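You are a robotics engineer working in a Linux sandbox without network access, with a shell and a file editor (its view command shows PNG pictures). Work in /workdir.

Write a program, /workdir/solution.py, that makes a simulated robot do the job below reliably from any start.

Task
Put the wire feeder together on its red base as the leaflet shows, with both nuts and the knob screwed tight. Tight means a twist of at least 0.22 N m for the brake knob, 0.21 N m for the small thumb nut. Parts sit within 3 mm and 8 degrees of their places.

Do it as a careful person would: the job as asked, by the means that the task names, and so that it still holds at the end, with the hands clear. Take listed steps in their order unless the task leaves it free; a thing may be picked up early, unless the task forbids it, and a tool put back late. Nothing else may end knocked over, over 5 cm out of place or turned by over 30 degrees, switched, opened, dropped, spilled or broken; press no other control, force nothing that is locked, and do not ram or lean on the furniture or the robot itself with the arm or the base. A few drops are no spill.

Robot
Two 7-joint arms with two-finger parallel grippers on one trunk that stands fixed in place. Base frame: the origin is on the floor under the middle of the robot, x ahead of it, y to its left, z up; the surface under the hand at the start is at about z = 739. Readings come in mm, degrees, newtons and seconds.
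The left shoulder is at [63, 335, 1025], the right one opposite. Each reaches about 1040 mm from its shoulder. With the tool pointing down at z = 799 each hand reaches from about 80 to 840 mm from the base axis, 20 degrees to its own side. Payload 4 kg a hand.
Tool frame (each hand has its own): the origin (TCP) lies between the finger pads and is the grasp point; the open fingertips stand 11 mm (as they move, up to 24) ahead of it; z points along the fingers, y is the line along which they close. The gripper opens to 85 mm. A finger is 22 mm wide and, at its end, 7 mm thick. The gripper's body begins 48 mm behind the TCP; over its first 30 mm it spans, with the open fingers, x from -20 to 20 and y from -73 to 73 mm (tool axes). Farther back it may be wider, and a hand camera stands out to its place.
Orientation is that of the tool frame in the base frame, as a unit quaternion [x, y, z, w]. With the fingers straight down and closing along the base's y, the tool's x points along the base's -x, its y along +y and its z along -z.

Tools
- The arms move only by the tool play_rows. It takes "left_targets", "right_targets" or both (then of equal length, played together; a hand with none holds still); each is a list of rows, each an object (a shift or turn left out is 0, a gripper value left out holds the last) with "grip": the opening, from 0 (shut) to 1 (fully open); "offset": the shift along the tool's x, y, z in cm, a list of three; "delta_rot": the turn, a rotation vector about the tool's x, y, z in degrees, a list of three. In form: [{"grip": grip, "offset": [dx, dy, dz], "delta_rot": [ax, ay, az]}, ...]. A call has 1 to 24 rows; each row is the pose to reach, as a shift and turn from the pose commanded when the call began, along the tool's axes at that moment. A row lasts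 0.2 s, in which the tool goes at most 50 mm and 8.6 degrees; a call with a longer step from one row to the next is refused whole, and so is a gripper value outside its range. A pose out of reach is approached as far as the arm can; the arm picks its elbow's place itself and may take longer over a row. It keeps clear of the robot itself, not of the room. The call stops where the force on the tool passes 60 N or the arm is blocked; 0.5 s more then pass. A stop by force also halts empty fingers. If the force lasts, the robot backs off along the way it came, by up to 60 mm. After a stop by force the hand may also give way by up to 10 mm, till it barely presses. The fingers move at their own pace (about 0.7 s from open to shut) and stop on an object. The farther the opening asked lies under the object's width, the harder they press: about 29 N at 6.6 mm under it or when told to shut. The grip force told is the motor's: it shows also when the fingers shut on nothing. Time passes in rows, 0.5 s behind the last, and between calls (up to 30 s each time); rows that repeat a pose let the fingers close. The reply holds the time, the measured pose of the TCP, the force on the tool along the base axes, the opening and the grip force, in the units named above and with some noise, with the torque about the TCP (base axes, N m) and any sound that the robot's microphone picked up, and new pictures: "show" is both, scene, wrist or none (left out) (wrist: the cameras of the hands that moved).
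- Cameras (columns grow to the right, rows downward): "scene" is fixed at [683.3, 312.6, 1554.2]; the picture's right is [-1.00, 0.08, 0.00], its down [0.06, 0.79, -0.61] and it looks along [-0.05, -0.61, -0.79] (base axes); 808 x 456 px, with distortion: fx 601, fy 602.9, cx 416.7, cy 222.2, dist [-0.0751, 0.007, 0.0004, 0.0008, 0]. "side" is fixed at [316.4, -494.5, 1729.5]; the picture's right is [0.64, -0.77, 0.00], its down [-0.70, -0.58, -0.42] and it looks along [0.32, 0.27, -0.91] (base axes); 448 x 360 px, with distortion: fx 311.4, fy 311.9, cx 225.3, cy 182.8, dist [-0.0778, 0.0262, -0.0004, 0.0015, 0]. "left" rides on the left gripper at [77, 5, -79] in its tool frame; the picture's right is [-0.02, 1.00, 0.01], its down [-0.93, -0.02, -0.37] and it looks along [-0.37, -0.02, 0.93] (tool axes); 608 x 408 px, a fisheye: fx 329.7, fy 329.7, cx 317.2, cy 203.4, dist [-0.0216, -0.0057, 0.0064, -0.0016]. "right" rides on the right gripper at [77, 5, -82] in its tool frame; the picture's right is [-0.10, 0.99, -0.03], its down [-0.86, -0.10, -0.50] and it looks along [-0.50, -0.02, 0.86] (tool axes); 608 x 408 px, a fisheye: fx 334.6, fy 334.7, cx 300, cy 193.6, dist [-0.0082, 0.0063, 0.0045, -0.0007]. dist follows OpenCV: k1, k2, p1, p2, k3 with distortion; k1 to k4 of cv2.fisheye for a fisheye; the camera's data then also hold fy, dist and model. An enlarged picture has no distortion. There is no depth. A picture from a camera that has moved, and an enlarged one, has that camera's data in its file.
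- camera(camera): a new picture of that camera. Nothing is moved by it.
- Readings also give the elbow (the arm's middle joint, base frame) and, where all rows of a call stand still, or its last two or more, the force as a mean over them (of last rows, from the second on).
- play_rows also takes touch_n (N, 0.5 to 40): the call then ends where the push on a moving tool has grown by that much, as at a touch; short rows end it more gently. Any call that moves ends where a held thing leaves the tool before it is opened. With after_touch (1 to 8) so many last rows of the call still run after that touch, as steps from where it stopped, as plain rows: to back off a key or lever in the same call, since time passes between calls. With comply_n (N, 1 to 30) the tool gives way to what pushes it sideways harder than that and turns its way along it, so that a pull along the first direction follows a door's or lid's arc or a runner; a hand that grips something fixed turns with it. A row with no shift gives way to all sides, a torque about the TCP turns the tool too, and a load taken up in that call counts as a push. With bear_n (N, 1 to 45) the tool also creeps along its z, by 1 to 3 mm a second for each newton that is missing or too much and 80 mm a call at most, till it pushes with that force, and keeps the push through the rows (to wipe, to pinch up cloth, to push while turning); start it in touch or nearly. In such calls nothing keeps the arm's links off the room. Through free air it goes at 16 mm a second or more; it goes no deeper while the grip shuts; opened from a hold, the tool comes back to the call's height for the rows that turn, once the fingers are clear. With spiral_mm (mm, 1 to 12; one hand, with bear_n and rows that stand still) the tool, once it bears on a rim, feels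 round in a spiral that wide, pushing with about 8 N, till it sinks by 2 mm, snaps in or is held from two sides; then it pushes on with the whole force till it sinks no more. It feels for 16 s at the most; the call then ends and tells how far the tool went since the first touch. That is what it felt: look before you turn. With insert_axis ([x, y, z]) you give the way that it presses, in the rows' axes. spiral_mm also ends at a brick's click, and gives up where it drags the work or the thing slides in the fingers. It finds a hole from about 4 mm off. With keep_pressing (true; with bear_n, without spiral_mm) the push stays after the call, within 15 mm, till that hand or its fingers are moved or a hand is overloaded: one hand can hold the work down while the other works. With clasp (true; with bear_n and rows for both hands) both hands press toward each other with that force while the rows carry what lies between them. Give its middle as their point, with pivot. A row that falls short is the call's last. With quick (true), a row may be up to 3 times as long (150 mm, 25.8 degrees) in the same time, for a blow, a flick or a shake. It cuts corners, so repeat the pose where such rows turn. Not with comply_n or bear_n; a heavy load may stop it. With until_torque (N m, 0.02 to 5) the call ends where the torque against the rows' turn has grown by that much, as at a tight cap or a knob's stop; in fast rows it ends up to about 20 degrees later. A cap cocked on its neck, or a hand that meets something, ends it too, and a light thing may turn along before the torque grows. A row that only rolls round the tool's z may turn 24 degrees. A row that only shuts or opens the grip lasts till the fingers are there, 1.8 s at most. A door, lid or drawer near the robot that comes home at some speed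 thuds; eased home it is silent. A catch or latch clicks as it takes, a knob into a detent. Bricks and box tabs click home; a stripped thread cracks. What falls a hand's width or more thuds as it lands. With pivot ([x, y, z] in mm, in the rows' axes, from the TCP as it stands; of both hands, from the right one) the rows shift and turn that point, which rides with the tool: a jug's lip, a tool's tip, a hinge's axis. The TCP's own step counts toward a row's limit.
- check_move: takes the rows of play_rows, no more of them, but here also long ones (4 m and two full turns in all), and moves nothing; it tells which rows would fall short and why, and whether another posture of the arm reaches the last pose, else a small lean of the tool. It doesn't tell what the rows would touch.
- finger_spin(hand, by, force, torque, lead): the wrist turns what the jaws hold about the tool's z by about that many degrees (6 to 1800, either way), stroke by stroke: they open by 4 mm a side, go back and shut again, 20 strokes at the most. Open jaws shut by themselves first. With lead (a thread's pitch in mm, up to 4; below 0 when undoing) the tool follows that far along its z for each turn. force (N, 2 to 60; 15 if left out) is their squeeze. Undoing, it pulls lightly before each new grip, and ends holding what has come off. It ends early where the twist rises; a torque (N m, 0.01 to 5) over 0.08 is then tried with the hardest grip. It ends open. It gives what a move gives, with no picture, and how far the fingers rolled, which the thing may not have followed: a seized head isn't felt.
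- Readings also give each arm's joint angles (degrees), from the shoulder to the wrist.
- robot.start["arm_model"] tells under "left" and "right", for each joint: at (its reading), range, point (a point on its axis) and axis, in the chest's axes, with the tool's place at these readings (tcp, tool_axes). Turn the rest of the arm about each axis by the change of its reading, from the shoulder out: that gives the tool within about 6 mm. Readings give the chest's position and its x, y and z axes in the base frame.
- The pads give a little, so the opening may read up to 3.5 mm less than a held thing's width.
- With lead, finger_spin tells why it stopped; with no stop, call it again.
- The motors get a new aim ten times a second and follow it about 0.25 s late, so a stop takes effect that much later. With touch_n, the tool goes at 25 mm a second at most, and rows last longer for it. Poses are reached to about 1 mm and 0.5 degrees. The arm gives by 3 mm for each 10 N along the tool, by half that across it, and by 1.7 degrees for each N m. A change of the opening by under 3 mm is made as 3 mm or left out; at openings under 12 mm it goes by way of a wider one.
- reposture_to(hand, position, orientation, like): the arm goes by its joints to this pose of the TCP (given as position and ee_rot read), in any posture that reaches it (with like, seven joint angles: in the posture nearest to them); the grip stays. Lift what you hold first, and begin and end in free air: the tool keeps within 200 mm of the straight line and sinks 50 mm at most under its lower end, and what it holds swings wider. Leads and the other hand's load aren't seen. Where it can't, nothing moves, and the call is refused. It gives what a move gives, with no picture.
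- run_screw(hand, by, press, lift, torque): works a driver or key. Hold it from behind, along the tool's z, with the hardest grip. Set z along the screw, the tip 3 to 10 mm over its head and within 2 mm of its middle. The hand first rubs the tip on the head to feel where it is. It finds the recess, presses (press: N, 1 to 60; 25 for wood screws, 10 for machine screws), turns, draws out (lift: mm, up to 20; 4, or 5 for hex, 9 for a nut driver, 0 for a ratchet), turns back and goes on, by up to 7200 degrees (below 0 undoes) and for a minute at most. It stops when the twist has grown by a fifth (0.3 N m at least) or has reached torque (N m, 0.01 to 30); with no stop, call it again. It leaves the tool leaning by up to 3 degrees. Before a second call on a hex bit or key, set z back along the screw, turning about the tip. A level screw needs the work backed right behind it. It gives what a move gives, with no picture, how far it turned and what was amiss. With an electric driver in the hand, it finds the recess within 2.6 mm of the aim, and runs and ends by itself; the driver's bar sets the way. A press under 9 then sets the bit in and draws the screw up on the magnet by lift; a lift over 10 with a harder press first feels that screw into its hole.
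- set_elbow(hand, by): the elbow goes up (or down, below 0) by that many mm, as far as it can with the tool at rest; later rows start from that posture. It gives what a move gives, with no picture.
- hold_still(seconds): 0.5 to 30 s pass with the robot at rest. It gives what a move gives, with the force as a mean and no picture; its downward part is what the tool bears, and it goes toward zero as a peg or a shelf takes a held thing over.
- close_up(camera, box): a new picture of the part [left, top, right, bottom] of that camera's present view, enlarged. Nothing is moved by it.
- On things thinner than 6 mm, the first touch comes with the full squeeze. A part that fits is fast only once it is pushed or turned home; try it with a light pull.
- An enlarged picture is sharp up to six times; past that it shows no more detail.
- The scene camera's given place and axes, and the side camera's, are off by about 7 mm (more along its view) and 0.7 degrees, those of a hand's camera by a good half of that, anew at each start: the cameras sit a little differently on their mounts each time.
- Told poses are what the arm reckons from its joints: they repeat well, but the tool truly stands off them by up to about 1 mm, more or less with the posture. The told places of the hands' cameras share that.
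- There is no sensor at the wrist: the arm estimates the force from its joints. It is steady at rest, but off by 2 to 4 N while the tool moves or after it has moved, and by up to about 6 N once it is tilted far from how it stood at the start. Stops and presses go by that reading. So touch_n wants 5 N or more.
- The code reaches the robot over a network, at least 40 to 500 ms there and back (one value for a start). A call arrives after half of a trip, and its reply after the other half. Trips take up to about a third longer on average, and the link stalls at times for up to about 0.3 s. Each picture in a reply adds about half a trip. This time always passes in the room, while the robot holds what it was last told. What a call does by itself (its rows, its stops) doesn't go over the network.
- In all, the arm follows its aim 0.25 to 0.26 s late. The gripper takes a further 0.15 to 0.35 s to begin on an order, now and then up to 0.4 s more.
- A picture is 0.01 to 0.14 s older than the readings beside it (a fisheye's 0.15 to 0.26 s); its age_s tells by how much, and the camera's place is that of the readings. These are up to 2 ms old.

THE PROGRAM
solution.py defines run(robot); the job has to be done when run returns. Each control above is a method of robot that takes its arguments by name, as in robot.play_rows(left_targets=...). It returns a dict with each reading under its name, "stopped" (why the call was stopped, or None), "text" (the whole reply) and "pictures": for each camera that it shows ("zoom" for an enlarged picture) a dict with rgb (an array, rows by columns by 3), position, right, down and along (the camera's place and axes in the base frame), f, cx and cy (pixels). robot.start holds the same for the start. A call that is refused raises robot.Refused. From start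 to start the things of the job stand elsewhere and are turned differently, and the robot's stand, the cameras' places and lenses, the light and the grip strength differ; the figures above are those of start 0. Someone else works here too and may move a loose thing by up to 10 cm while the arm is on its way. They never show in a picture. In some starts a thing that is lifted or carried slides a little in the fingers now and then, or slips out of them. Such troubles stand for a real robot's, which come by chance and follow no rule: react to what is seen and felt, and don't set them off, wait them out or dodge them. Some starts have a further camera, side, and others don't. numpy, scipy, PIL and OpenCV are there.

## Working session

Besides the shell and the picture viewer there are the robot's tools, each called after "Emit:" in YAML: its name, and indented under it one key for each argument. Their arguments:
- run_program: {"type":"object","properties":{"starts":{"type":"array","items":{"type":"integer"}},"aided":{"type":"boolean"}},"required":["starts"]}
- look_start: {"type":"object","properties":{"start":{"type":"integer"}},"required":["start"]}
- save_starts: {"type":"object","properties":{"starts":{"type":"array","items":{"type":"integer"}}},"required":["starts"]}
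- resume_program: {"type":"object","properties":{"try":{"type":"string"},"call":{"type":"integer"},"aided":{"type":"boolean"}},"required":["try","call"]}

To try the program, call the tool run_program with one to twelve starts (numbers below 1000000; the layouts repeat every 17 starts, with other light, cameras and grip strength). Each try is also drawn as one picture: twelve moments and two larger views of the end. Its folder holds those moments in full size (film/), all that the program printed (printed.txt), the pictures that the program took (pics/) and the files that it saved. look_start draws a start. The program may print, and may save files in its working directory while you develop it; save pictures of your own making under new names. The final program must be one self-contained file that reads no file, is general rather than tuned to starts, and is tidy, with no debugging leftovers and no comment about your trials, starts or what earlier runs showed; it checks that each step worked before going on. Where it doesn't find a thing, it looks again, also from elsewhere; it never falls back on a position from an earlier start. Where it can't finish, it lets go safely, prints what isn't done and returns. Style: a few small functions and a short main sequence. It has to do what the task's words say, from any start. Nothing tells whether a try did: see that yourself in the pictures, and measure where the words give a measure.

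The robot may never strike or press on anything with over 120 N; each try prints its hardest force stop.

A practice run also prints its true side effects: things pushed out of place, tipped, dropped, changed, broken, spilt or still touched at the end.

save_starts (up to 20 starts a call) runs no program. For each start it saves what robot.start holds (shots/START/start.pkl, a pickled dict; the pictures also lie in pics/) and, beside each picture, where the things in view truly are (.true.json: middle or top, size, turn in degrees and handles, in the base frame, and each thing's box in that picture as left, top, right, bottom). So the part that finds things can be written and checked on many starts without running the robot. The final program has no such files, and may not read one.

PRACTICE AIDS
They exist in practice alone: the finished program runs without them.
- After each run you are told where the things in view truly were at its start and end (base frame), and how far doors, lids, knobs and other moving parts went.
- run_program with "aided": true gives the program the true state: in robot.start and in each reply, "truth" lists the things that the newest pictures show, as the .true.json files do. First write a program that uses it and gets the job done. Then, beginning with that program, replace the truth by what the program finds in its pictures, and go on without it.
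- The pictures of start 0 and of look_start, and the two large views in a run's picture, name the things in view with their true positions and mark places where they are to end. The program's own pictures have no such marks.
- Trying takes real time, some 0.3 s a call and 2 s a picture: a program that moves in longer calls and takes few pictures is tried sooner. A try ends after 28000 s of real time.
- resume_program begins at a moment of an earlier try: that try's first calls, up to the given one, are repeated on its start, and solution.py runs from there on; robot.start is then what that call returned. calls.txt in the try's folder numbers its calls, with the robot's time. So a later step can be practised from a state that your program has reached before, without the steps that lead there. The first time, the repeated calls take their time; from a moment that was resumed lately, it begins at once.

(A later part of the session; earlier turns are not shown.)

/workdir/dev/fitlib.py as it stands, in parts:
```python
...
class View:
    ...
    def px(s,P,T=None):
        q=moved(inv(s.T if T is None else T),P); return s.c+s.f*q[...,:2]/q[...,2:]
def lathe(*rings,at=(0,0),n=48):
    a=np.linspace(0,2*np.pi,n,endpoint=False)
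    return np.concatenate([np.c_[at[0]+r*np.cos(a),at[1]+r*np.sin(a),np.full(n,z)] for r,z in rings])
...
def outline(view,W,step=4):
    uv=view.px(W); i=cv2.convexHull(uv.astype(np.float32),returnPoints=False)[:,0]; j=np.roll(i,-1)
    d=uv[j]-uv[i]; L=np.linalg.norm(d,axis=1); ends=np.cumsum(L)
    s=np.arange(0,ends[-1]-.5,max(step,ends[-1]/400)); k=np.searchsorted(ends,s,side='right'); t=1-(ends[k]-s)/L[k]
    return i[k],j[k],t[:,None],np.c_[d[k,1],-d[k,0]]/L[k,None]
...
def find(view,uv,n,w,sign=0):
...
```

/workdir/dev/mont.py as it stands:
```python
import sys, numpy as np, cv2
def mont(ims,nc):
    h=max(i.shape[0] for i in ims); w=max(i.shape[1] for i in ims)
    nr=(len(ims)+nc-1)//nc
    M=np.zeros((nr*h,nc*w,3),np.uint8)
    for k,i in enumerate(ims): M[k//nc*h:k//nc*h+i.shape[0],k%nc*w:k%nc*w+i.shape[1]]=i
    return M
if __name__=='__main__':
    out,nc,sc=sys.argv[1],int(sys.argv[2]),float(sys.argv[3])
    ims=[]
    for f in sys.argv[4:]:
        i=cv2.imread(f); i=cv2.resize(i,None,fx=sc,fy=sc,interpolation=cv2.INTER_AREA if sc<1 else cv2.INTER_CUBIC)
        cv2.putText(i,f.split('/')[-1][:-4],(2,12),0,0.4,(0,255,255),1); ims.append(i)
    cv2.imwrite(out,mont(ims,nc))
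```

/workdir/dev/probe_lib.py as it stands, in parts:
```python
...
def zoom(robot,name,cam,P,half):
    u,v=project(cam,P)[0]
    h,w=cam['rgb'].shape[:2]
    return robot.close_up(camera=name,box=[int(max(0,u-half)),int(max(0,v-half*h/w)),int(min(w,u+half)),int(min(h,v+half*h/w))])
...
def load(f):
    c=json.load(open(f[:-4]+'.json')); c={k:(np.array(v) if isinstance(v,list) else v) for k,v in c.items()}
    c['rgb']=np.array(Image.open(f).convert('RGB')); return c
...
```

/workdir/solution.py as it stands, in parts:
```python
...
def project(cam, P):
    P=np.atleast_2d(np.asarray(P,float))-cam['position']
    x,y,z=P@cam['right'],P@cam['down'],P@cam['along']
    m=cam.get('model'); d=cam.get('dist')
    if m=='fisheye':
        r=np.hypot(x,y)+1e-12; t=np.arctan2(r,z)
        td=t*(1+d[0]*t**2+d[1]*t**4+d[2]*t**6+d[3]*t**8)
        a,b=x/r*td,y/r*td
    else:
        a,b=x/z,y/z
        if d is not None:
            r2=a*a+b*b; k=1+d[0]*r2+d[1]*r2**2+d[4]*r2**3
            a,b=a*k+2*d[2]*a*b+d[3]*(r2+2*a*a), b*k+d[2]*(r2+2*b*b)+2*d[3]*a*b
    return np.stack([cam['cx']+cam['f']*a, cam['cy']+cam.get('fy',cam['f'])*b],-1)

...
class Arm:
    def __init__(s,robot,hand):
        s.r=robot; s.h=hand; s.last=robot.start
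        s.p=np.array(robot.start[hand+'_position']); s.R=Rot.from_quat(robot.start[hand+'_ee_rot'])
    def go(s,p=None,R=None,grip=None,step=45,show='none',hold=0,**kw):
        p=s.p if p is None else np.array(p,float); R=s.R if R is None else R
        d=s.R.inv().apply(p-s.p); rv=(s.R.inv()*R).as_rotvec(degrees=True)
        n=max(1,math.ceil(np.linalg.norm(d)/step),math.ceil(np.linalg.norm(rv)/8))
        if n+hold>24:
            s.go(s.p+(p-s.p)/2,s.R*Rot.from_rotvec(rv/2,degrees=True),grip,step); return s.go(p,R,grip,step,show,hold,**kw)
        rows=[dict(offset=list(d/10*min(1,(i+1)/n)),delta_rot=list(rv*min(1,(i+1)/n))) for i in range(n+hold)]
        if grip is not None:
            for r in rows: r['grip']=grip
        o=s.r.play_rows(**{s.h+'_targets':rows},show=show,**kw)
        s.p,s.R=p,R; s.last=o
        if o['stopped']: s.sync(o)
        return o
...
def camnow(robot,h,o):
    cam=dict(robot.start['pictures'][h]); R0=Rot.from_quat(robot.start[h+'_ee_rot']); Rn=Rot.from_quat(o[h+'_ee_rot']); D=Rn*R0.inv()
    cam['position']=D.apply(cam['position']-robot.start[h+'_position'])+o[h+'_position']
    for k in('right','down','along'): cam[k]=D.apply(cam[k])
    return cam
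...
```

View /workdir/view/a.png

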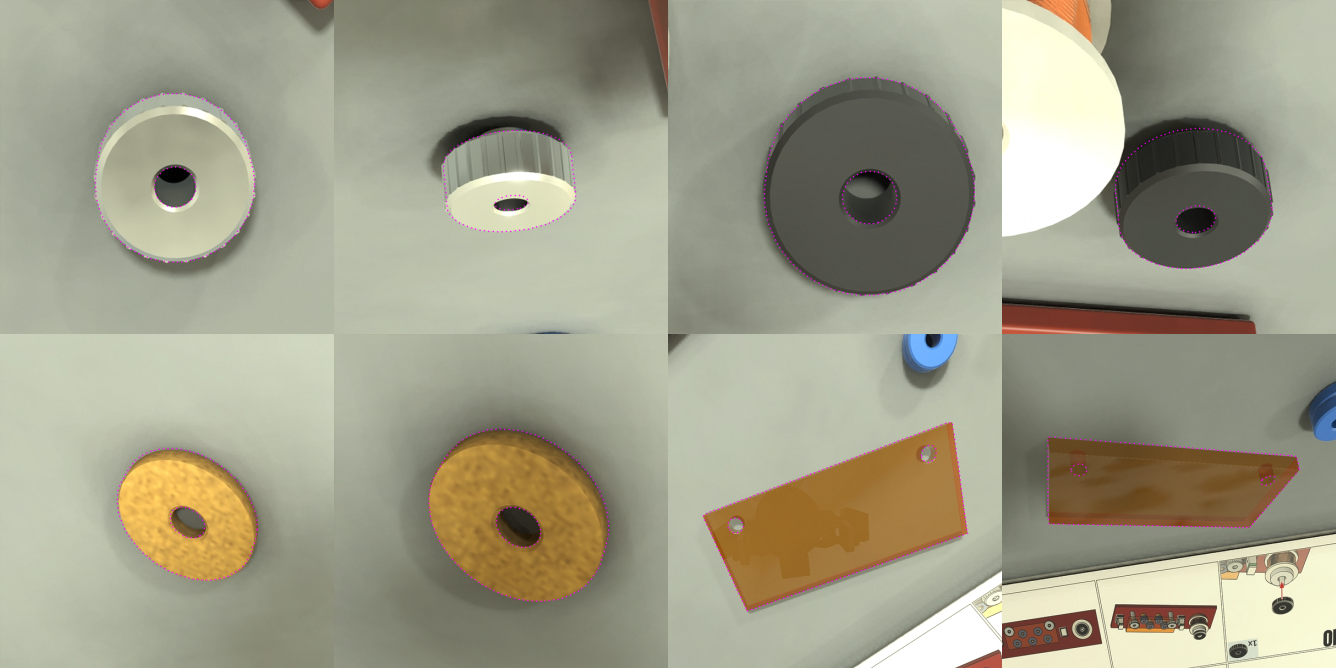

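```bash
cd /workdir
cat > dev/mech.py <<'EOF'
import numpy as np, cv2, math
from scipy.spatial.transform import Rotation as Rot
from numpy.linalg import inv, norm
np.set_printoptions(suppress=True,linewidth=200,precision=2)
def pose(p=(0,0,0),rv=(0,0,0)):
    T=np.eye(4); T[:3,:3]=cv2.Rodrigues(np.radians(np.array(rv,float)))[0]; T[:3,3]=p; return T
def moved(T,P): return np.asarray(P,float)@T[:3,:3].T+T[:3,3]
def tool(p,heading,tilt=0): return pose(p,(0,0,heading))@pose(rv=(180,0,0))@pose(rv=(0,tilt,0))
def tip(w): return math.sqrt(57.5**2-(w/2-5.5)**2)-33.1
class Hand:
    def __init__(s,robot,side):
        s.robot,s.side=robot,side; s.sign=1 if side=='left' else -1; s.shoulder=np.array([60,330*s.sign,1024.6]); s.note(robot.start)
        c=robot.start['pictures'].get(side) or robot.camera(camera=side)['pictures'][side]; s.lens=c; C=np.eye(4); C[:3]=np.c_[c['right'],c['down'],c['along'],c['position']]; s.mount=inv(s.T)@C
    def note(s,o):
        s.o=o; s.T=np.eye(4); s.T[:3,:3]=Rot.from_quat(o[s.side+'_ee_rot']).as_matrix(); s.T[:3,3]=o[s.side+'_position']; s.w=o[s.side+'_width']; return o
    def say(s,tag):
        o=s.o; extra=[l for l in o['text'].split('\n') if not l.startswith(('left_','right_','chest','time','right joints','left joints'))]
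        print(tag,o['time'],s.T[:3,3],'w',s.w,o[s.side+'_gripper_force'],'F',o[s.side+'_wrist_force'],o[s.side+'_ft_torque'][2],'q',np.round(o[s.side+'_joint angles']).astype(int),*extra)
    def posture(s,T):
        d=moved(T,[0,0,-309.5])-s.shoulder; D=min(norm(d),735); az=math.degrees(math.atan2(d[1],d[0]))
        q4=180-math.degrees(math.acos((420.8**2+314.4**2-D*D)/(2*420.8*314.4)))
        q2=math.degrees(math.acos(d[2]/norm(d))-math.acos((420.8**2+D*D-314.4**2)/(2*420.8*D)))
        a,q6,b=Rot.from_matrix((inv(pose(rv=(0,0,az))@pose(rv=(0,q2+q4,0)))@T)[:3,:3]).as_euler('ZYZ',degrees=True)
        if abs(a)>90: a,q6,b=a%360-180,-q6,b+180
        return [-s.sign*az,q2,0,q4,s.sign*a,q6,s.sign*(b%360-180)]
    def az(s,p): return math.degrees(math.atan2(p[1]-s.shoulder[1],p[0]-60))
    def travel(s,T):
        return s.note(s.robot.reposture_to(hand=s.side,position=T[:3,3].tolist(),orientation=Rot.from_matrix(T[:3,:3]).as_quat().tolist(),like=[float(v) for v in s.posture(T)]))
    def rows(s,rows,**kw): return s.note(s.robot.play_rows(**{s.side+'_targets':rows},**kw))
    def glide(s,T,step=30,rest=0,**kw):
        D=inv(s.T)@T; rv=Rot.from_matrix(D[:3,:3]).as_rotvec(degrees=True); n=max(1,math.ceil(norm(D[:3,3])/step),math.ceil(norm(rv)/8))
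        return s.rows([dict(offset=(D[:3,3]/10*min(1,k/n)).tolist(),delta_rot=(rv*min(1,k/n)).tolist()) for k in range(1,n+rest+1)],**kw)
    def grip(s,w): return s.rows([dict(grip=min(1,w/85))])
    def look(s,P):
        q=moved(inv(s.T@s.mount),P); r=np.hypot(q[:,0],q[:,1]); uv=q[:,:2]*(s.lens['f']*np.arctan2(r,q[:,2])/r)[:,None]+[s.lens['cx'],s.lens['cy']]
        box=np.clip(np.r_[uv.min(0),uv.max(0)],0,[608,408,608,408])
        return s.robot.close_up(camera=s.side,box=[int(v) for v in box])
def cube(p,r,h=0): return np.array([[i*r,j*r,k*h] for i in(-1,1) for j in(-1,1) for k in (0,1)])+p
EOF
cat dev/mech.py > solution.py; cat >> solution.py <<'EOF'
Z=739.8; B=pose([589.68,-280.57,Z],[0,0,-102.29]); B[:3,:3]*=1.007
def run(robot):
    a=Hand(robot,'right'); b=Hand(robot,'left')
    b.travel(tool([420,330,1100],-90)); b.say('park')
    a.travel(tool([520,-250,1000],90)); a.say('home')
    def job(name,xy,hd,w,gz,seat,mouth,hd2,spin=False):
        print('-----',name)
        G=tool([*xy,Z+gz+tip(w)],hd)
        a.travel(pose([0,0,100])@G); a.say('over'); a.grip(w+14); a.say('open')
        a.glide(G); a.glide(G); a.say('down'); a.grip(0); a.say('shut')
        a.glide(pose([0,0,110])@G); a.say('up')
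        p=moved(B,seat); S=tool([p[0],p[1],p[2]+gz+tip(w)],hd2-102.29)
        a.travel(tool([p[0],p[1],Z+135],hd2-102.29)); a.say('carried')
        H=pose([0,0,mouth-seat[2]+25])@S; a.glide(H,rest=1); a.look(moved(a.T,cube([0,0,tip(w)+gz],(w/2 if name!='cover' else 66)+8,-gz-15)))
        H=pose([0,0,mouth-seat[2]+2])@S
        for k in range(3): a.glide(H); print('  err',a.T[:3,3]-H[:3,3],Rot.from_matrix((a.T@inv(H))[:3,:3]).as_rotvec(degrees=True))
        a.glide(S,step=4,touch_n=8); a.say('in'); print('  short',a.T[:3,3]-S[:3,3])
        if spin:
            for k in range(2):
                a.note(robot.finger_spin(hand='right',by=1800,force=15,lead=1.0,torque=0.3)); a.say('spin'); print('  short',a.T[:3,3]-S[:3,3])
        a.grip(w+8); a.say('let go')
        a.glide(pose([0,0,Z+135-a.T[2,3]])@a.T); a.look(cube(p,35,20))
    job('bush',(639.8,-74.3),90,14,2,[17.25,-11.5,10],32.4,90)
    job('roller',(498.9,-539.9),60,22,3,[17.25,-11.5,20],32.4,90)
    job('guide',(720.65,-184.14),114.04,12,18,[-46.75,0,10],20,90)
    job('cover',(734.2,-346.8),60.65,55,1.5,[37.25,-4,33],52,180)
    job('nut',(598.4,-459.4),60,26,5,[89.25,-22,41],52,90,True)
    job('cork',(347.5,-422.6),60,44,1.5,[-94.75,0,10],72,180)
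    job('spool',(471.85,-199.76),60,52,2,[-94.75,0,19],72,180)
    job('ring',(725.5,-139.7),60,36,1.5,[-94.75,0,49],72,180)
    job('knob',(517.2,-156.9),60,34,5,[-94.75,0,58],72,180,True)
    print('\n'*2000)
EOF
```

```text
(no output)
```

Emit:
run_program:
  starts: [0]
  aided: true

```text
start 0: the program ran to its end; ended at 508 s after 150 calls; force stops 0; side effects: none; picture: runs/008_start0/film.png
truly, at the start (base frame, mm): feeder base middle [590.0, -281.0, 776.0], turned -102.0 degrees; cork brake ring middle [347.0, -423.0, 744.0], turned 24.0 degrees; feed spool middle [472.0, -200.0, 754.0], turned 144.0 degrees; wide pressure ring middle [725.0, -140.0, 744.0], turned -93.0 degrees; brass bush middle [898.0, -39.0, 744.0], turned 69.0 degrees; grooved roller middle [709.0, -262.0, 745.0], turned -45.0 degrees; brass bush middle [601.0, -31.0, 744.0], turned 10.0 degrees; grooved roller middle [727.0, -512.0, 745.0], turned 156.0 degrees; brass bush middle [640.0, -75.0, 744.0], turned 81.0 degrees; grooved roller middle [633.0, -592.0, 745.0], turned 120.0 degrees; brass bush middle [473.0, -509.0, 744.0], turned -50.0 degrees; grooved roller middle [602.0, -559.0, 745.0], turned -139.0 degrees; brass bush middle [838.0, -50.0, 744.0], turned -97.0 degrees; grooved roller middle [498.0, -540.0, 745.0], turned 80.0 degrees; wire guide middle [725.0, -18.0, 756.0], turned 47.0 degrees; wire guide middle [720.0, -185.0, 756.0], turned -156.0 degrees
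truly, at the end (base frame, mm): feeder base middle [589.0, -281.0, 776.0], turned -102.0 degrees; cork brake ring middle [610.0, -188.0, 754.0], turned 43.0 degrees; feed spool middle [610.0, -187.0, 774.0], turned 163.0 degrees; wide pressure ring middle [610.0, -188.0, 793.0], turned -74.0 degrees; brass bush middle [898.0, -39.0, 744.0], turned 69.0 degrees; grooved roller middle [709.0, -262.0, 745.0], turned -45.0 degrees; brass bush middle [601.0, -31.0, 744.0], turned 10.0 degrees; grooved roller middle [727.0, -512.0, 745.0], turned 156.0 degrees; brass bush middle [574.0, -295.0, 754.0], turned -22.0 degrees; grooved roller middle [633.0, -592.0, 745.0], turned 120.0 degrees; brass bush middle [473.0, -509.0, 744.0], turned -50.0 degrees; grooved roller middle [602.0, -559.0, 745.0], turned -139.0 degrees; brass bush middle [838.0, -50.0, 744.0], turned -97.0 degrees; grooved roller middle [574.0, -295.0, 765.0], turned 8.0 degrees; wire guide middle [725.0, -18.0, 756.0], turned 47.0 degrees; wire guide middle [600.0, -235.0, 766.0], turned 78.0 degrees
as the tool got
  short [-0.19  0.04  8.76]
spin 444.9 [ 609.6 -187.7  832.1] w 51.1 0.1 F [-0.5, -0.8, -1.2] -0.03 q [  37   53   46   78  -39   66 -170] fingers rolled: 980.0 strokes: 6
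  short [-0.39 -0.36  5.66]
spin 505.5 [ 609.  -187.4  830.5] w 50.8 0.1 F [-1.0, -0.8, 0.2] -0.03 q [  37   52   43   78  -36   64 -162] fingers rolled: 710.0 strokes: 5
  short [-0.99 -0.06  4.06]
let go 506.8 [ 609.  -187.4  830.6] w 42.0 0.0 F [-0.9, -0.8, 0.2] -0.03 q [  37   52   43   78  -36   64 -162]
```

```bash
cd /workdir; grep -v '^$' runs/008_start0/printed.txt | awk '/----- roller/{f=1} !f{print; next} !/^(over|open|down|up|carried|  err)/{print}' | cut -c1-330
```

```text
park 3.6 [ 420.   330.5 1100.4] w 85.2 0.0 F [0.2, -0.4, 0.7] 0.02 q [ 4  6  5 90 -1 84 91]
home 7.9 [ 520.1 -249.6  999.7] w 85.2 0.2 F [-1.5, 0.2, 0.2] -0.14 q [ 9 24 -1 85  0 71 80]
----- bush
over 10.0 [639.8 -74.  866.2] w 85.2 0.1 F [-0.7, -0.4, -1.5] -0.08 q [23 53 -1 56  1 71 66]
open 11.7 [639.7 -74.8 866.3] w 28.4 0.0 F [-0.8, -0.3, -0.9] -0.1 q [23 53 -2 56  1 71 66]
down 14.2 [640.1 -74.8 766.2] w 28.4 0.2 F [-0.7, 1.1, 0.0] -0.07 q [23 60 -2 61  2 59 65]
shut 15.5 [640.1 -74.7 766.3] w 14.0 28.5 F [-0.6, 1.1, 0.0] -0.08 q [23 60 -2 61  2 59 65]
up 17.0 [639.4 -74.2 875.8] w 14.0 29.1 F [-1.0, -0.5, -1.3] -0.09 q [23 53 -3 55  2 73 65]
carried 21.9 [ 574.8 -295.2  874.4] w 14.0 28.9 F [0.4, -0.4, 0.6] -0.12 q [  4  37   0  87   0  56 -16]
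  err [ 1.03 -0.22  0.75] [ 0. -0.  0.]
  err [-0.87  0.18 -0.75] [0.01 0.11 0.12]
  err [0.73 0.18 0.55] [ 0.   -0.    0.12]
in 28.2 [ 574.  -295.1  776.3] w 14.0 28.8 F [-1.8, 0.6, 0.3] -0.03 q [  4  46   0  91   0  43 -16]
  short [-0.67 -0.02  0.05]
let go 29.4 [ 574.  -295.1  776.3] w 22.0 0.0 F [-2.0, 0.6, 0.3] 0.0 q [  4  46   0  91   0  43 -16]
----- roller
shut 42.2 [ 499.5 -539.8  768.4] w 22.0 29.3 F [0.5, -0.3, 0.4] 0.0 q [-25  44   1  98   0  38  86]
in 55.6 [ 574.5 -295.5  788.5] w 22.0 29.3 F [-1.7, 0.9, 1.8] -0.02 q [  4  45   0  91   0  44 -16]
  short [-0.17 -0.42  1.42]
let go 56.7 [ 574.3 -295.9  787.1] w 30.4 0.0 F [-1.1, -0.1, -0.2] 0.02 q [  4  45   1  91   0  44 -16]
----- guide
shut 70.0 [ 721.2 -184.7  782.5] w 12.0 28.8 F [-0.8, 1.4, 0.2] -0.07 q [ 12  65  -2  45   2  70 101]
in 84.1 [ 599.3 -234.4  792.4] w 12.0 28.7 F [-4.5, 0.0, 0.6] 0.01 q [ 10  48   1  83  -1  49 -21]
  short [-0.4   0.17  0.13]
let go 85.6 [ 600.1 -234.6  792.1] w 20.0 0.0 F [-1.9, 0.3, -0.6] -0.15 q [ 10  48   1  83  -1  49 -21]
----- cover
shut 98.3 [ 733.9 -346.7  761.6] w 56.4 28.6 F [-1.2, -0.5, -0.3] -0.06 q [-2 66  0 47  0 67 62]
in 108.7 [ 577.6 -316.2  794.8] w 56.4 28.4 F [-1.3, -0.4, -0.1] -0.03 q [ 2 44  0 90  0 46 76]
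  short [-0.16  0.16  0.24]
let go 109.9 [ 577.6 -316.2  794.7] w 63.6 0.0 F [-1.5, -0.4, -0.2] -0.02 q [ 2 44  0 90  0 46 76]
----- nut
shut 118.0 [ 598.6 -459.4  769.1] w 25.6 28.9 F [-0.8, -0.1, -0.6] -0.06 q [-15  50  -2  83   1  47  73]
in 130.2 [ 548.7 -363.6  814.9] w 25.6 28.8 F [-0.3, 0.2, 0.0] -0.12 q [-4 40  0 95  0 45 -8] stopped in row 4 (right hand): the force on the tool changed by as much as was asked; the commanded pose now lies on the row's line, as far along as the tool got
  short [-0.2   0.07  4.9 ]
spin 194.7 [ 548.1 -363.7  812.4] w 38.8 0.1 F [-1.4, -0.8, -1.1] -0.24 q [  27   49   53   98  -47   58 -169] fingers rolled: 920.0 strokes: 6
  short [-0.8  -0.03  2.4 ]
spin 283.7 [ 548.1 -363.8  811.3] w 38.8 0.2 F [1.0, 0.0, -0.1] -0.05 q [  19   44   38   98  -35   50 -113] fingers rolled: 872.0 strokes: 8 stopped: the twist at the wrist rose to the torque asked for
  short [-0.8  -0.13  1.3 ]
let go 284.8 [ 548.1 -363.8  811.4] w 33.5 0.1 F [0.9, 0.0, -0.1] -0.06 q [  19   44   38   98  -35   50 -113]
----- cork
shut 302.7 [ 347.9 -422.5  764.2] w 43.6 28.5 F [-0.3, 1.6, 0.2] -0.1 q [-19  33  -2 134   3  13  75]
in 315.6 [ 609.8 -187.1  774.5] w 43.6 28.6 F [-1.4, -1.3, 2.0] 0.04 q [14 51  0 79  0 50 64]
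  short [-0.19  0.24  1.15]
let go 317.2 [ 609.7 -187.   773.2] w 52.8 0.1 F [-1.1, -1.1, 0.3] -0.12 q [14 52  0 78  0 50 64]
----- spool
shut 326.6 [ 471.6 -200.3  762.5] w 51.6 28.4 F [-1.0, -0.9, 0.0] 0.02 q [ 17  41  -1 109   1  30  41]
in 337.8 [ 610.  -187.5  781.7] w 51.6 28.3 F [0.0, 0.3, -0.5] -0.07 q [15 51  0 79  0 51 63]
  short [ 0.01 -0.16  0.15]
let go 339.1 [ 609.9 -187.5  781.8] w 60.8 0.0 F [-0.6, -0.2, 0.2] 0.06 q [14 51  0 79  0 51 64]
----- ring
shut 349.1 [ 725.1 -139.9  764.7] w 36.0 28.5 F [-0.1, -0.8, -0.1] -0.08 q [16 69  1 40 -1 71 45]
in 359.5 [ 610.2 -187.2  814. ] w 36.0 28.7 F [0.0, 0.5, -0.2] 0.01 q [15 48  0 78  0 54 63]
  short [0.21 0.14 0.33]
let go 360.7 [ 610.2 -187.2  814.1] w 44.4 0.1 F [-0.2, 0.3, -0.6] 0.03 q [14 48  0 78  0 54 64]
----- knob
shut 369.5 [ 517.2 -156.8  768.6] w 34.0 28.7 F [0.2, 0.8, 0.1] -0.07 q [21 45  1 97 -1 39 40]
in 378.8 [ 609.8 -187.3  835.2] w 34.0 29.2 F [-1.9, 0.6, -0.2] -0.19 q [14 46  0 76  0 57 63] stopped in row 4 (right hand): the force on the tool changed by as much as was asked; the commanded pose now lies on the row's line, as far along as the tool got
  short [-0.19  0.04  8.76]
spin 444.9 [ 609.6 -187.7  832.1] w 51.1 0.1 F [-0.5, -0.8, -1.2] -0.03 q [  37   53   46   78  -39   66 -170] fingers rolled: 980.0 strokes: 6
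  short [-0.39 -0.36  5.66]
spin 505.5 [ 609.  -187.4  830.5] w 50.8 0.1 F [-1.0, -0.8, 0.2] -0.03 q [  37   52   43   78  -36   64 -162] fingers rolled: 710.0 strokes: 5
  short [-0.99 -0.06  4.06]
let go 506.8 [ 609.  -187.4  830.6] w 42.0 0.0 F [-0.9, -0.8, 0.2] -0.03 q [  37   52   43   78  -36   64 -162]
```

```bash
cd /workdir
P=runs/008_start0/pics; python3 dev/mont.py view/a.png 6 0.42 $(ls $P/*zoom.png); grep -n spin runs/008_start0/calls.txt
```

```text
80:80 194.7 s finger_spin
81:81 283.7 s finger_spin
146:146 444.9 s finger_spin
147:147 505.5 s finger_spin
```

View /workdir/view/a.png

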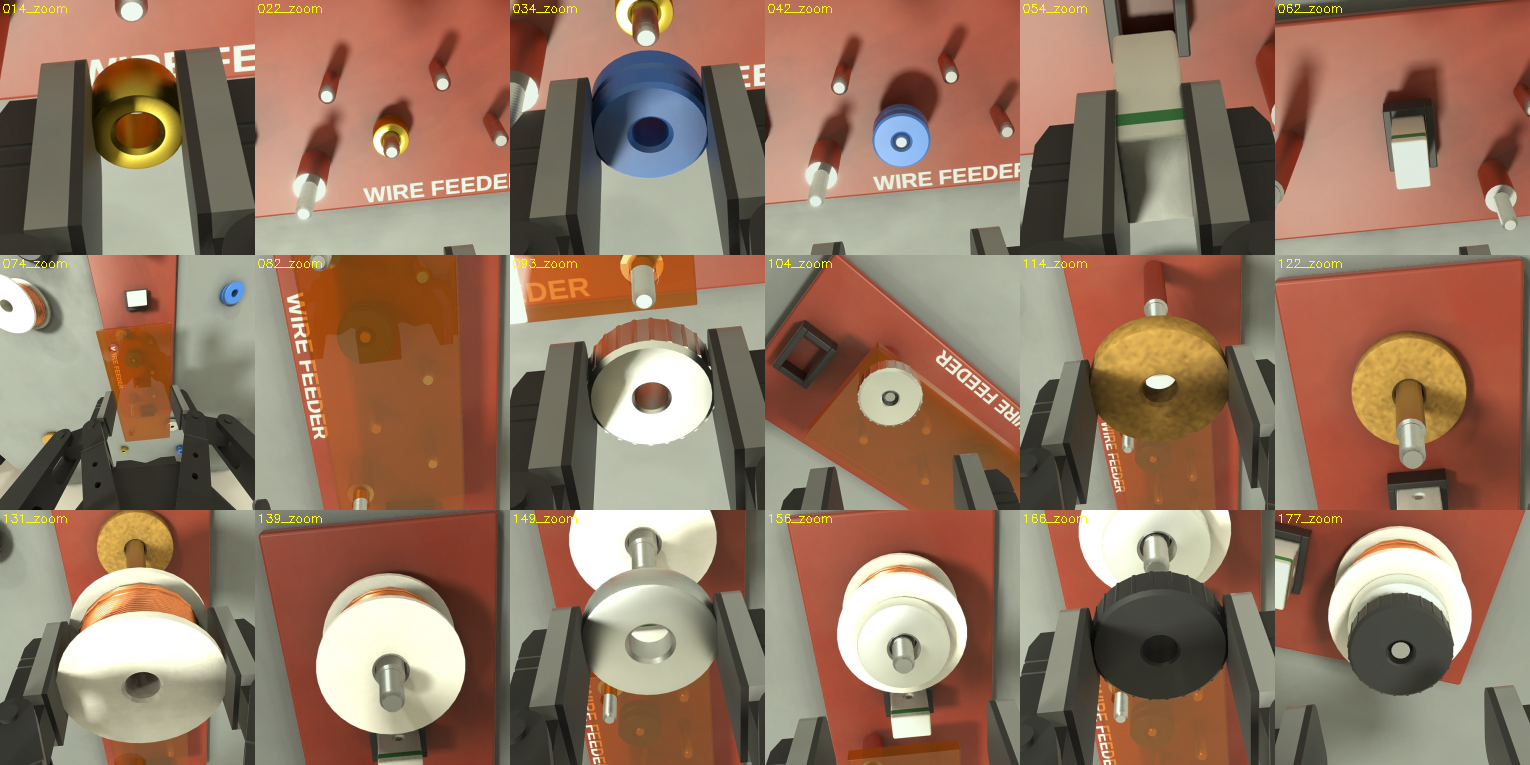

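```bash
cd /workdir; cat dev/mech.py > solution.py; cat >> solution.py <<'EOF'
def run(robot):
    a=Hand(robot,'right') if 'pictures' in robot.start else None
    print(robot.start.keys())
    def tq(n=6):
        return np.array([robot.hold_still(seconds=0.5)['right_ft_torque'][2] for _ in range(n)])
    def roll(d,**kw):
        n=math.ceil(abs(d)/20); return a.rows([dict(delta_rot=[0,0,d*(k+1)/n]) for k in range(n)],**kw)
    def curve(steps):
        out=[]
        for d in steps:
            o=roll(d); t=tq(3); out.append(round(float(t.mean()),2))
            if o['stopped'] or 'sound' in o['text']: a.say('!')
        print(steps[0],out)
    a.grip(36); roll(-150); print('free',tq()); a.grip(0); print('shut',tq())
    curve([-3]*14)
    curve([5]*30)
    a.grip(36); print('free',tq()); roll(-100); a.grip(0); print('shut',tq())
    curve([-3]*14)
    a.grip(36)
    for t in (0.5,2.0):
        a.note(robot.finger_spin(hand='right',by=400,force=15,lead=1.0,torque=t)); a.say('spin'); print({k:v for k,v in a.o.items() if not k.startswith(('left','right_','chest','text','truth'))})
    print('\n'*2000)
EOF
```

```text
(no output)
```

Emit:
resume_program:
  try: "008_start0"
  call: 81

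```text
start 0: the program ran to its end; ended at 655 s after 266 calls; force stops 0; side effects: the hand isn't clear of wf cover; picture: runs/009_start0/film.png
truly, at the start (base frame, mm): feeder base middle [590.0, -281.0, 776.0], turned -102.0 degrees; cork brake ring middle [347.0, -423.0, 744.0], turned 24.0 degrees; feed spool middle [472.0, -200.0, 754.0], turned 144.0 degrees; wide pressure ring middle [725.0, -140.0, 744.0], turned -93.0 degrees; brass bush middle [898.0, -39.0, 744.0], turned 69.0 degrees; grooved roller middle [709.0, -262.0, 745.0], turned -45.0 degrees; brass bush middle [601.0, -31.0, 744.0], turned 10.0 degrees; grooved roller middle [727.0, -512.0, 745.0], turned 156.0 degrees; brass bush middle [640.0, -75.0, 744.0], turned 81.0 degrees; grooved roller middle [633.0, -592.0, 745.0], turned 120.0 degrees; brass bush middle [473.0, -509.0, 744.0], turned -50.0 degrees; grooved roller middle [602.0, -559.0, 745.0], turned -139.0 degrees; brass bush middle [838.0, -50.0, 744.0], turned -97.0 degrees; grooved roller middle [498.0, -540.0, 745.0], turned 80.0 degrees; wire guide middle [725.0, -18.0, 756.0], turned 47.0 degrees; wire guide middle [720.0, -185.0, 756.0], turned -156.0 degrees
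truly, at the end (base frame, mm): feeder base middle [589.0, -281.0, 776.0], turned -102.0 degrees; cork brake ring middle [347.0, -423.0, 744.0], turned 24.0 degrees; feed spool middle [472.0, -200.0, 754.0], turned 144.0 degrees; wide pressure ring middle [725.0, -140.0, 744.0], turned -93.0 degrees; brass bush middle [898.0, -39.0, 744.0], turned 69.0 degrees; grooved roller middle [709.0, -262.0, 745.0], turned -45.0 degrees; brass bush middle [601.0, -31.0, 744.0], turned 10.0 degrees; grooved roller middle [727.0, -512.0, 745.0], turned 156.0 degrees; brass bush middle [574.0, -295.0, 754.0], turned -22.0 degrees; grooved roller middle [633.0, -592.0, 745.0], turned 120.0 degrees; brass bush middle [473.0, -509.0, 744.0], turned -50.0 degrees; grooved roller middle [602.0, -559.0, 745.0], turned -139.0 degrees; brass bush middle [838.0, -50.0, 744.0], turned -97.0 degrees; grooved roller middle [574.0, -295.0, 765.0], turned 8.0 degrees; wire guide middle [725.0, -18.0, 756.0], turned 47.0 degrees; wire guide middle [600.0, -235.0, 766.0], turned 78.0 degrees
   45   42   98  -39   51 -146] fingers rolled: 400.0 strokes: 3
{'stopped': None, 'time': 604.1, 'fingers rolled': 400.0, 'strokes': 3, 'pictures': {}}
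spin 654.8 [ 548.1 -364.   813.1] w 40.0 0.0 F [-0.1, 1.1, -0.3] -0.04 q [  0  40   7  97  -9  44 -29] fingers rolled: 390.0 strokes: 5 stopped: it turns too hard, or the strokes slip, at about 0.50 N m
{'stopped': 'it turns too hard, or the strokes slip, at about 0.50 N m', 'time': 654.8, 'fingers rolled': 390.0, 'strokes': 5, 'pictures': {}}
```

```bash
cd /workdir; grep -v '^$' runs/009_start0/printed.txt | cut -c1-420
```

```text
dict_keys(['stopped', 'text', 'time', 'left_position', 'left_ee_rot', 'left_wrist_force', 'left_mean force', 'left_ft_torque', 'left_width', 'left_gripper_force', 'left_joint angles', 'left_elbow', 'right_position', 'right_ee_rot', 'right_wrist_force', 'right_mean force', 'right_ft_torque', 'right_width', 'right_gripper_force', 'right_joint angles', 'right_elbow', 'chest position', 'chest axes', 'fingers rolled', 'st
free [-0.04 -0.04 -0.05 -0.04 -0.03 -0.05]
shut [-0.02 -0.16  0.09 -0.17  0.05 -0.14]
-3 [-0.21, -0.18, -0.21, -0.03, -0.16, -0.18, -0.19, -0.24, -0.05, -0.12, 0.01, -0.11, -0.06, 0.02]
5 [-0.07, -0.12, 0.04, -0.18, -0.19, 0.07, 0.04, -0.01, -0.03, 0.01, -0.01, -0.09, -0.18, -0.17, -0.02, 0.08, 0.01, -0.11, -0.05, -0.06, 0.1, 0.08, -0.05, -0.01, 0.01, 0.08, 0.04, -0.04, -0.08, -0.01]
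free [-0.13 -0.14 -0.14 -0.13 -0.14 -0.13]
shut [-0.07 -0.09 -0.08 -0.05 -0.1  -0.07]
-3 [-0.16, -0.01, -0.08, 0.0, -0.14, -0.2, -0.27, -0.08, -0.15, -0.22, -0.16, -0.1, -0.11, -0.19]
spin 604.1 [ 549.3 -363.6  811. ] w 39.2 0.1 F [-0.2, -0.4, 0.0] -0.16 q [  21   45   42   98  -39   51 -146] fingers rolled: 400.0 strokes: 3
{'stopped': None, 'time': 604.1, 'fingers rolled': 400.0, 'strokes': 3, 'pictures': {}}
spin 654.8 [ 548.1 -364.   813.1] w 40.0 0.0 F [-0.1, 1.1, -0.3] -0.04 q [  0  40   7  97  -9  44 -29] fingers rolled: 390.0 strokes: 5 stopped: it turns too hard, or the strokes slip, at about 0.50 N m
{'stopped': 'it turns too hard, or the strokes slip, at about 0.50 N m', 'time': 654.8, 'fingers rolled': 390.0, 'strokes': 5, 'pictures': {}}
```

```bash
cd /workdir
cat dev/mech.py > solution.py; cat >> solution.py <<'EOF'
def run(robot):
    a=Hand(robot,'right'); w=a.w; pitch=1.0 if w<30 else 1.25
    def roll(d,dz=0,**kw):
        n=math.ceil(abs(d)/20); return a.rows([dict(delta_rot=[0,0,d*(k+1)/n],offset=[0,0,dz/10*(k+1)/n]) for k in range(n)],**kw)
    q7=a.o['right_joint angles'][6]
    roll(q7+90,pitch*(q7+90)/360); print('first',q7+90)
    for k in range(14 if w<30 else 17):
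        a.grip(w+8); roll(-180); robot.hold_still(seconds=.5)
        a.look(moved(a.T,cube([0,0,26],w/2+4,-16)))
        a.grip(0); t=[]
        for j in range(9):
            o=roll(20,pitch/18); t.append(o['right_ft_torque'][2])
            if o['stopped'] or 'sound' in o['text']: a.say('!')
        print(k,a.T[2,3],a.w,o['right_wrist_force'][2],np.round(np.mean(t),2),t)
    a.grip(w+8); roll(-180); robot.hold_still(seconds=.5); a.look(moved(a.T,cube([0,0,26],w/2+4,-16)))
    print('\n'*2000)
EOF
```

```text
(no output)
```

Emit:
resume_program:
  try: "008_start0"
  call: 79

```text
start 0: the program ran to its end; ended at 358 s after 202 calls; force stops 0; side effects: wf cover is still touched; picture: runs/010_start0/film.png
truly, at the start (base frame, mm): feeder base middle [590.0, -281.0, 776.0], turned -102.0 degrees; cork brake ring middle [347.0, -423.0, 744.0], turned 24.0 degrees; feed spool middle [472.0, -200.0, 754.0], turned 144.0 degrees; wide pressure ring middle [725.0, -140.0, 744.0], turned -93.0 degrees; brass bush middle [898.0, -39.0, 744.0], turned 69.0 degrees; grooved roller middle [709.0, -262.0, 745.0], turned -45.0 degrees; brass bush middle [601.0, -31.0, 744.0], turned 10.0 degrees; grooved roller middle [727.0, -512.0, 745.0], turned 156.0 degrees; brass bush middle [640.0, -75.0, 744.0], turned 81.0 degrees; grooved roller middle [633.0, -592.0, 745.0], turned 120.0 degrees; brass bush middle [473.0, -509.0, 744.0], turned -50.0 degrees; grooved roller middle [602.0, -559.0, 745.0], turned -139.0 degrees; brass bush middle [838.0, -50.0, 744.0], turned -97.0 degrees; grooved roller middle [498.0, -540.0, 745.0], turned 80.0 degrees; wire guide middle [725.0, -18.0, 756.0], turned 47.0 degrees; wire guide middle [720.0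, -185.0, 756.0], turned -156.0 degrees
truly, at the end (base frame, mm): feeder base middle [589.0, -280.0, 776.0], turned -103.0 degrees; cork brake ring middle [347.0, -423.0, 744.0], turned 24.0 degrees; feed spool middle [472.0, -200.0, 754.0], turned 144.0 degrees; wide pressure ring middle [725.0, -140.0, 744.0], turned -93.0 degrees; brass bush middle [898.0, -39.0, 744.0], turned 69.0 degrees; grooved roller middle [709.0, -262.0, 745.0], turned -45.0 degrees; brass bush middle [601.0, -31.0, 744.0], turned 10.0 degrees; grooved roller middle [727.0, -512.0, 745.0], turned 156.0 degrees; brass bush middle [574.0, -295.0, 754.0], turned -22.0 degrees; grooved roller middle [633.0, -592.0, 745.0], turned 120.0 degrees; brass bush middle [473.0, -509.0, 744.0], turned -50.0 degrees; grooved roller middle [602.0, -559.0, 745.0], turned -139.0 degrees; brass bush middle [838.0, -50.0, 744.0], turned -97.0 degrees; grooved roller middle [574.0, -295.0, 765.0], turned 7.0 degrees; wire guide middle [725.0, -18.0, 756.0], turned 47.0 degrees; wire guide middle [600.0, -234.0, 766.0], turned 78.0 degrees
-0.06, -0.08, -0.02]
8 806.6 25.6 1.0 -0.09 [-0.11, -0.12, -0.01, -0.09, -0.07, -0.07, -0.18, 0.03, -0.18]
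9 806.1 26.0 -0.2 -0.01 [-0.11, -0.07, -0.2, -0.1, 0.16, 0.34, -0.05, 0.01, -0.03]
10 805.8 26.0 0.0 0.07 [0.04, 0.27, -0.02, 0.12, 0.11, 0.08, -0.1, -0.01, 0.1]
11 804.4 25.6 2.2 0.15 [0.06, 0.1, 0.1, 0.15, 0.17, 0.25, 0.21, 0.22, 0.1]
12 804.5 26.0 3.6 0.06 [0.01, 0.06, 0.04, 0.03, 0.09, 0.03, 0.17, 0.04, 0.09]
13 804.5 25.6 3.3 0.12 [0.01, 0.11, 0.21, 0.08, 0.07, 0.01, 0.22, 0.2, 0.18]
```

Emit:
resume_program:
  try: "008_start0"
  call: 145

```text
start 0: the program ran to its end; ended at 656 s after 244 calls; force stops 0; side effects: the hand isn't clear of wf spool; picture: runs/011_start0/film.png
truly, at the start (base frame, mm): feeder base middle [590.0, -281.0, 776.0], turned -102.0 degrees; cork brake ring middle [347.0, -423.0, 744.0], turned 24.0 degrees; feed spool middle [472.0, -200.0, 754.0], turned 144.0 degrees; wide pressure ring middle [725.0, -140.0, 744.0], turned -93.0 degrees; brass bush middle [898.0, -39.0, 744.0], turned 69.0 degrees; grooved roller middle [709.0, -262.0, 745.0], turned -45.0 degrees; brass bush middle [601.0, -31.0, 744.0], turned 10.0 degrees; grooved roller middle [727.0, -512.0, 745.0], turned 156.0 degrees; brass bush middle [640.0, -75.0, 744.0], turned 81.0 degrees; grooved roller middle [633.0, -592.0, 745.0], turned 120.0 degrees; brass bush middle [473.0, -509.0, 744.0], turned -50.0 degrees; grooved roller middle [602.0, -559.0, 745.0], turned -139.0 degrees; brass bush middle [838.0, -50.0, 744.0], turned -97.0 degrees; grooved roller middle [498.0, -540.0, 745.0], turned 80.0 degrees; wire guide middle [725.0, -18.0, 756.0], turned 47.0 degrees; wire guide middle [720.0, -185.0, 756.0], turned -156.0 degrees
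truly, at the end (base frame, mm): feeder base middle [589.0, -281.0, 776.0], turned -102.0 degrees; cork brake ring middle [610.0, -188.0, 754.0], turned 43.0 degrees; feed spool middle [610.0, -187.0, 773.0], turned 163.0 degrees; wide pressure ring middle [610.0, -188.0, 793.0], turned -75.0 degrees; brass bush middle [898.0, -39.0, 744.0], turned 69.0 degrees; grooved roller middle [709.0, -262.0, 745.0], turned -45.0 degrees; brass bush middle [601.0, -31.0, 744.0], turned 10.0 degrees; grooved roller middle [727.0, -512.0, 745.0], turned 156.0 degrees; grooved roller middle [633.0, -592.0, 745.0], turned 120.0 degrees; brass bush middle [473.0, -509.0, 744.0], turned -50.0 degrees; grooved roller middle [602.0, -559.0, 745.0], turned -139.0 degrees; brass bush middle [838.0, -50.0, 744.0], turned -97.0 degrees; wire guide middle [725.0, -18.0, 756.0], turned 47.0 degrees; wire guide middle [600.0, -235.0, 766.0], turned 78.0 degrees; roller cover middle [577.0, -316.0, 777.0], turned -102.0 degrees; brake knob middle [610.0, -188.0, 805.0], turned -109.0 degrees
 -0.05, -0.02, -0.07, 0.01]
11 824.1 33.5 0.4 -0.08 [-0.16, 0.02, -0.06, -0.03, -0.04, -0.06, -0.15, 0.0, -0.22]
12 823.0 34.0 -0.7 0.08 [-0.06, -0.11, -0.08, 0.03, 0.4, 0.15, 0.15, 0.1, 0.17]
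13 822.6 34.0 -0.3 0.2 [0.26, 0.06, 0.23, 0.37, 0.39, 0.2, 0.02, 0.17, 0.11]
14 821.6 34.0 -0.6 0.24 [0.4, 0.19, 0.1, 0.46, 0.17, 0.22, 0.19, 0.18, 0.29]
15 820.7 33.5 0.8 0.3 [0.43, 0.37, 0.2, 0.09, 0.3, 0.24, 0.42, 0.33, 0.3]
16 820.4 33.5 2.0 0.21 [0.18, 0.13, 0.17, 0.21, 0.23, 0.04, 0.42, 0.35, 0.18]
```

```bash
cd /workdir; grep -v '^$' runs/010_start0/printed.txt | cut -c1-26 | tr '\n' '|'; echo;  grep -v '^$' runs/011_start0/printed.txt | cut -c1-26 | tr '\n' '|'; cat > dev/nutz.py <<'EOF'
import sys,glob; sys.path.insert(0,'dev')
from fitlib import *; from mont import mont
np.set_printoptions(suppress=True,linewidth=200,precision=2)
x=np.load('dev/cal0.npy'); F=pose(x[:3],x[3:6]); ims=[]
for run,r,rh,p,z in(('010',13,3.35,(548.6,-363.7),799),('011',17,4.35,(610,-187.4),820.5)):
    x=np.r_[p,z]; out=[]
    fs=sorted(glob.glob(f'runs/{run}_start0/pics/*zoom.png'))
    for f in fs:
        v=View(f); v.T=v.told@F
        S=[lathe((r,-9.5),(r,-.6),(r-.6,0)),lathe((rh,-.8))]
        for w in(12,8,4):
            M=[]
            for P in S:
                i,j,t,n=outline(v,P+x); Q=P[i]*(1-t)+P[j]*t; uv=v.px(Q+x); off,ok=find(v,uv,n,w); M.append((Q[ok],n[ok],(uv+n*off[:,None])[ok]))
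            x=least_squares(lambda x:np.concatenate([((v.px(Q+x)-q)*n).sum(1) for Q,n,q in M]+[x[:2]-p]*3000),x,loss='cauchy',f_scale=w/4).x
        out.append(x[2]-739.8)
    print(np.array(out)); ims+=[cv2.resize(cv2.imread(f),None,fx=.42,fy=.42,interpolation=cv2.INTER_AREA) for f in [fs[0]]+fs[-7:-2]]
cv2.imwrite('view/a.png',mont(ims,6))
EOF
echo; python3 dev/nutz.py
```

```text
first 82.0|0 814.2 25.6 2.2 -0.06 [-0|1 813.4 25.6 3.4 -0.1 [-0.|2 812.0 25.6 -0.5 -0.11 [-|3 811.7 25.6 3.6 -0.1 [-0.|4 810.3 25.6 -0.4 -0.05 [-|5 809.6 25.6 -0.5 -0.1 [-0|6 808.9 25.6 1.4 -0.09 [-0|7 807.5 25.6 -0.7 -0.1 [-0|8 806.6 25.6 1.0 -0.09 [-0|9 806.1 26.0 -0.2 -0.01 [-|10 805.8 26.0 0.0 0.07 [0.|11 804.4 25.6 2.2 0.15 [0.|12 804.5 26.0 3.6 0.06 [0.|13 804.5 25.6 3.3 0.12 [0.|
first 153.4|0 834.0 34.0 -0.1 -0.09 [-|1 833.2 34.0 0.0 -0.11 [-0|2 832.4 34.0 3.2 -0.08 [-0|3 831.4 34.0 -0.7 -0.12 [-|4 831.3 34.0 1.7 -0.08 [-0|5 829.4 34.0 -0.6 -0.07 [-|6 828.6 34.0 -0.4 -0.08 [-|7 827.7 34.0 -0.7 -0.07 [-|8 826.8 34.0 0.9 -0.12 [-0|9 826.0 34.0 0.0 -0.06 [-0|10 825.2 34.0 -1.0 -0.07 [|11 824.1 33.5 0.4 -0.08 [-|12 823.0 34.0 -0.7 0.08 [-|13 822.6 34.0 -0.3 0.2 [0.|14 821.6 34.0 -0.6 0.24 [0|15 820.7 33.5 0.8 0.3 [0.4|16 820.4 33.5 2.0 0.21 [0.|
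[58.66 58.47 57.65 56.95 56.81 56.12 55.65 54.85 54.57 54.34 54.09 54.29 53.83 54.23 53.83]
[78.73 78.3  77.77 76.85 76.72 75.82 75.13 74.74 74.02 73.54 72.69 72.22 71.57 71.3  70.95 71.1  70.93 71.08]
```

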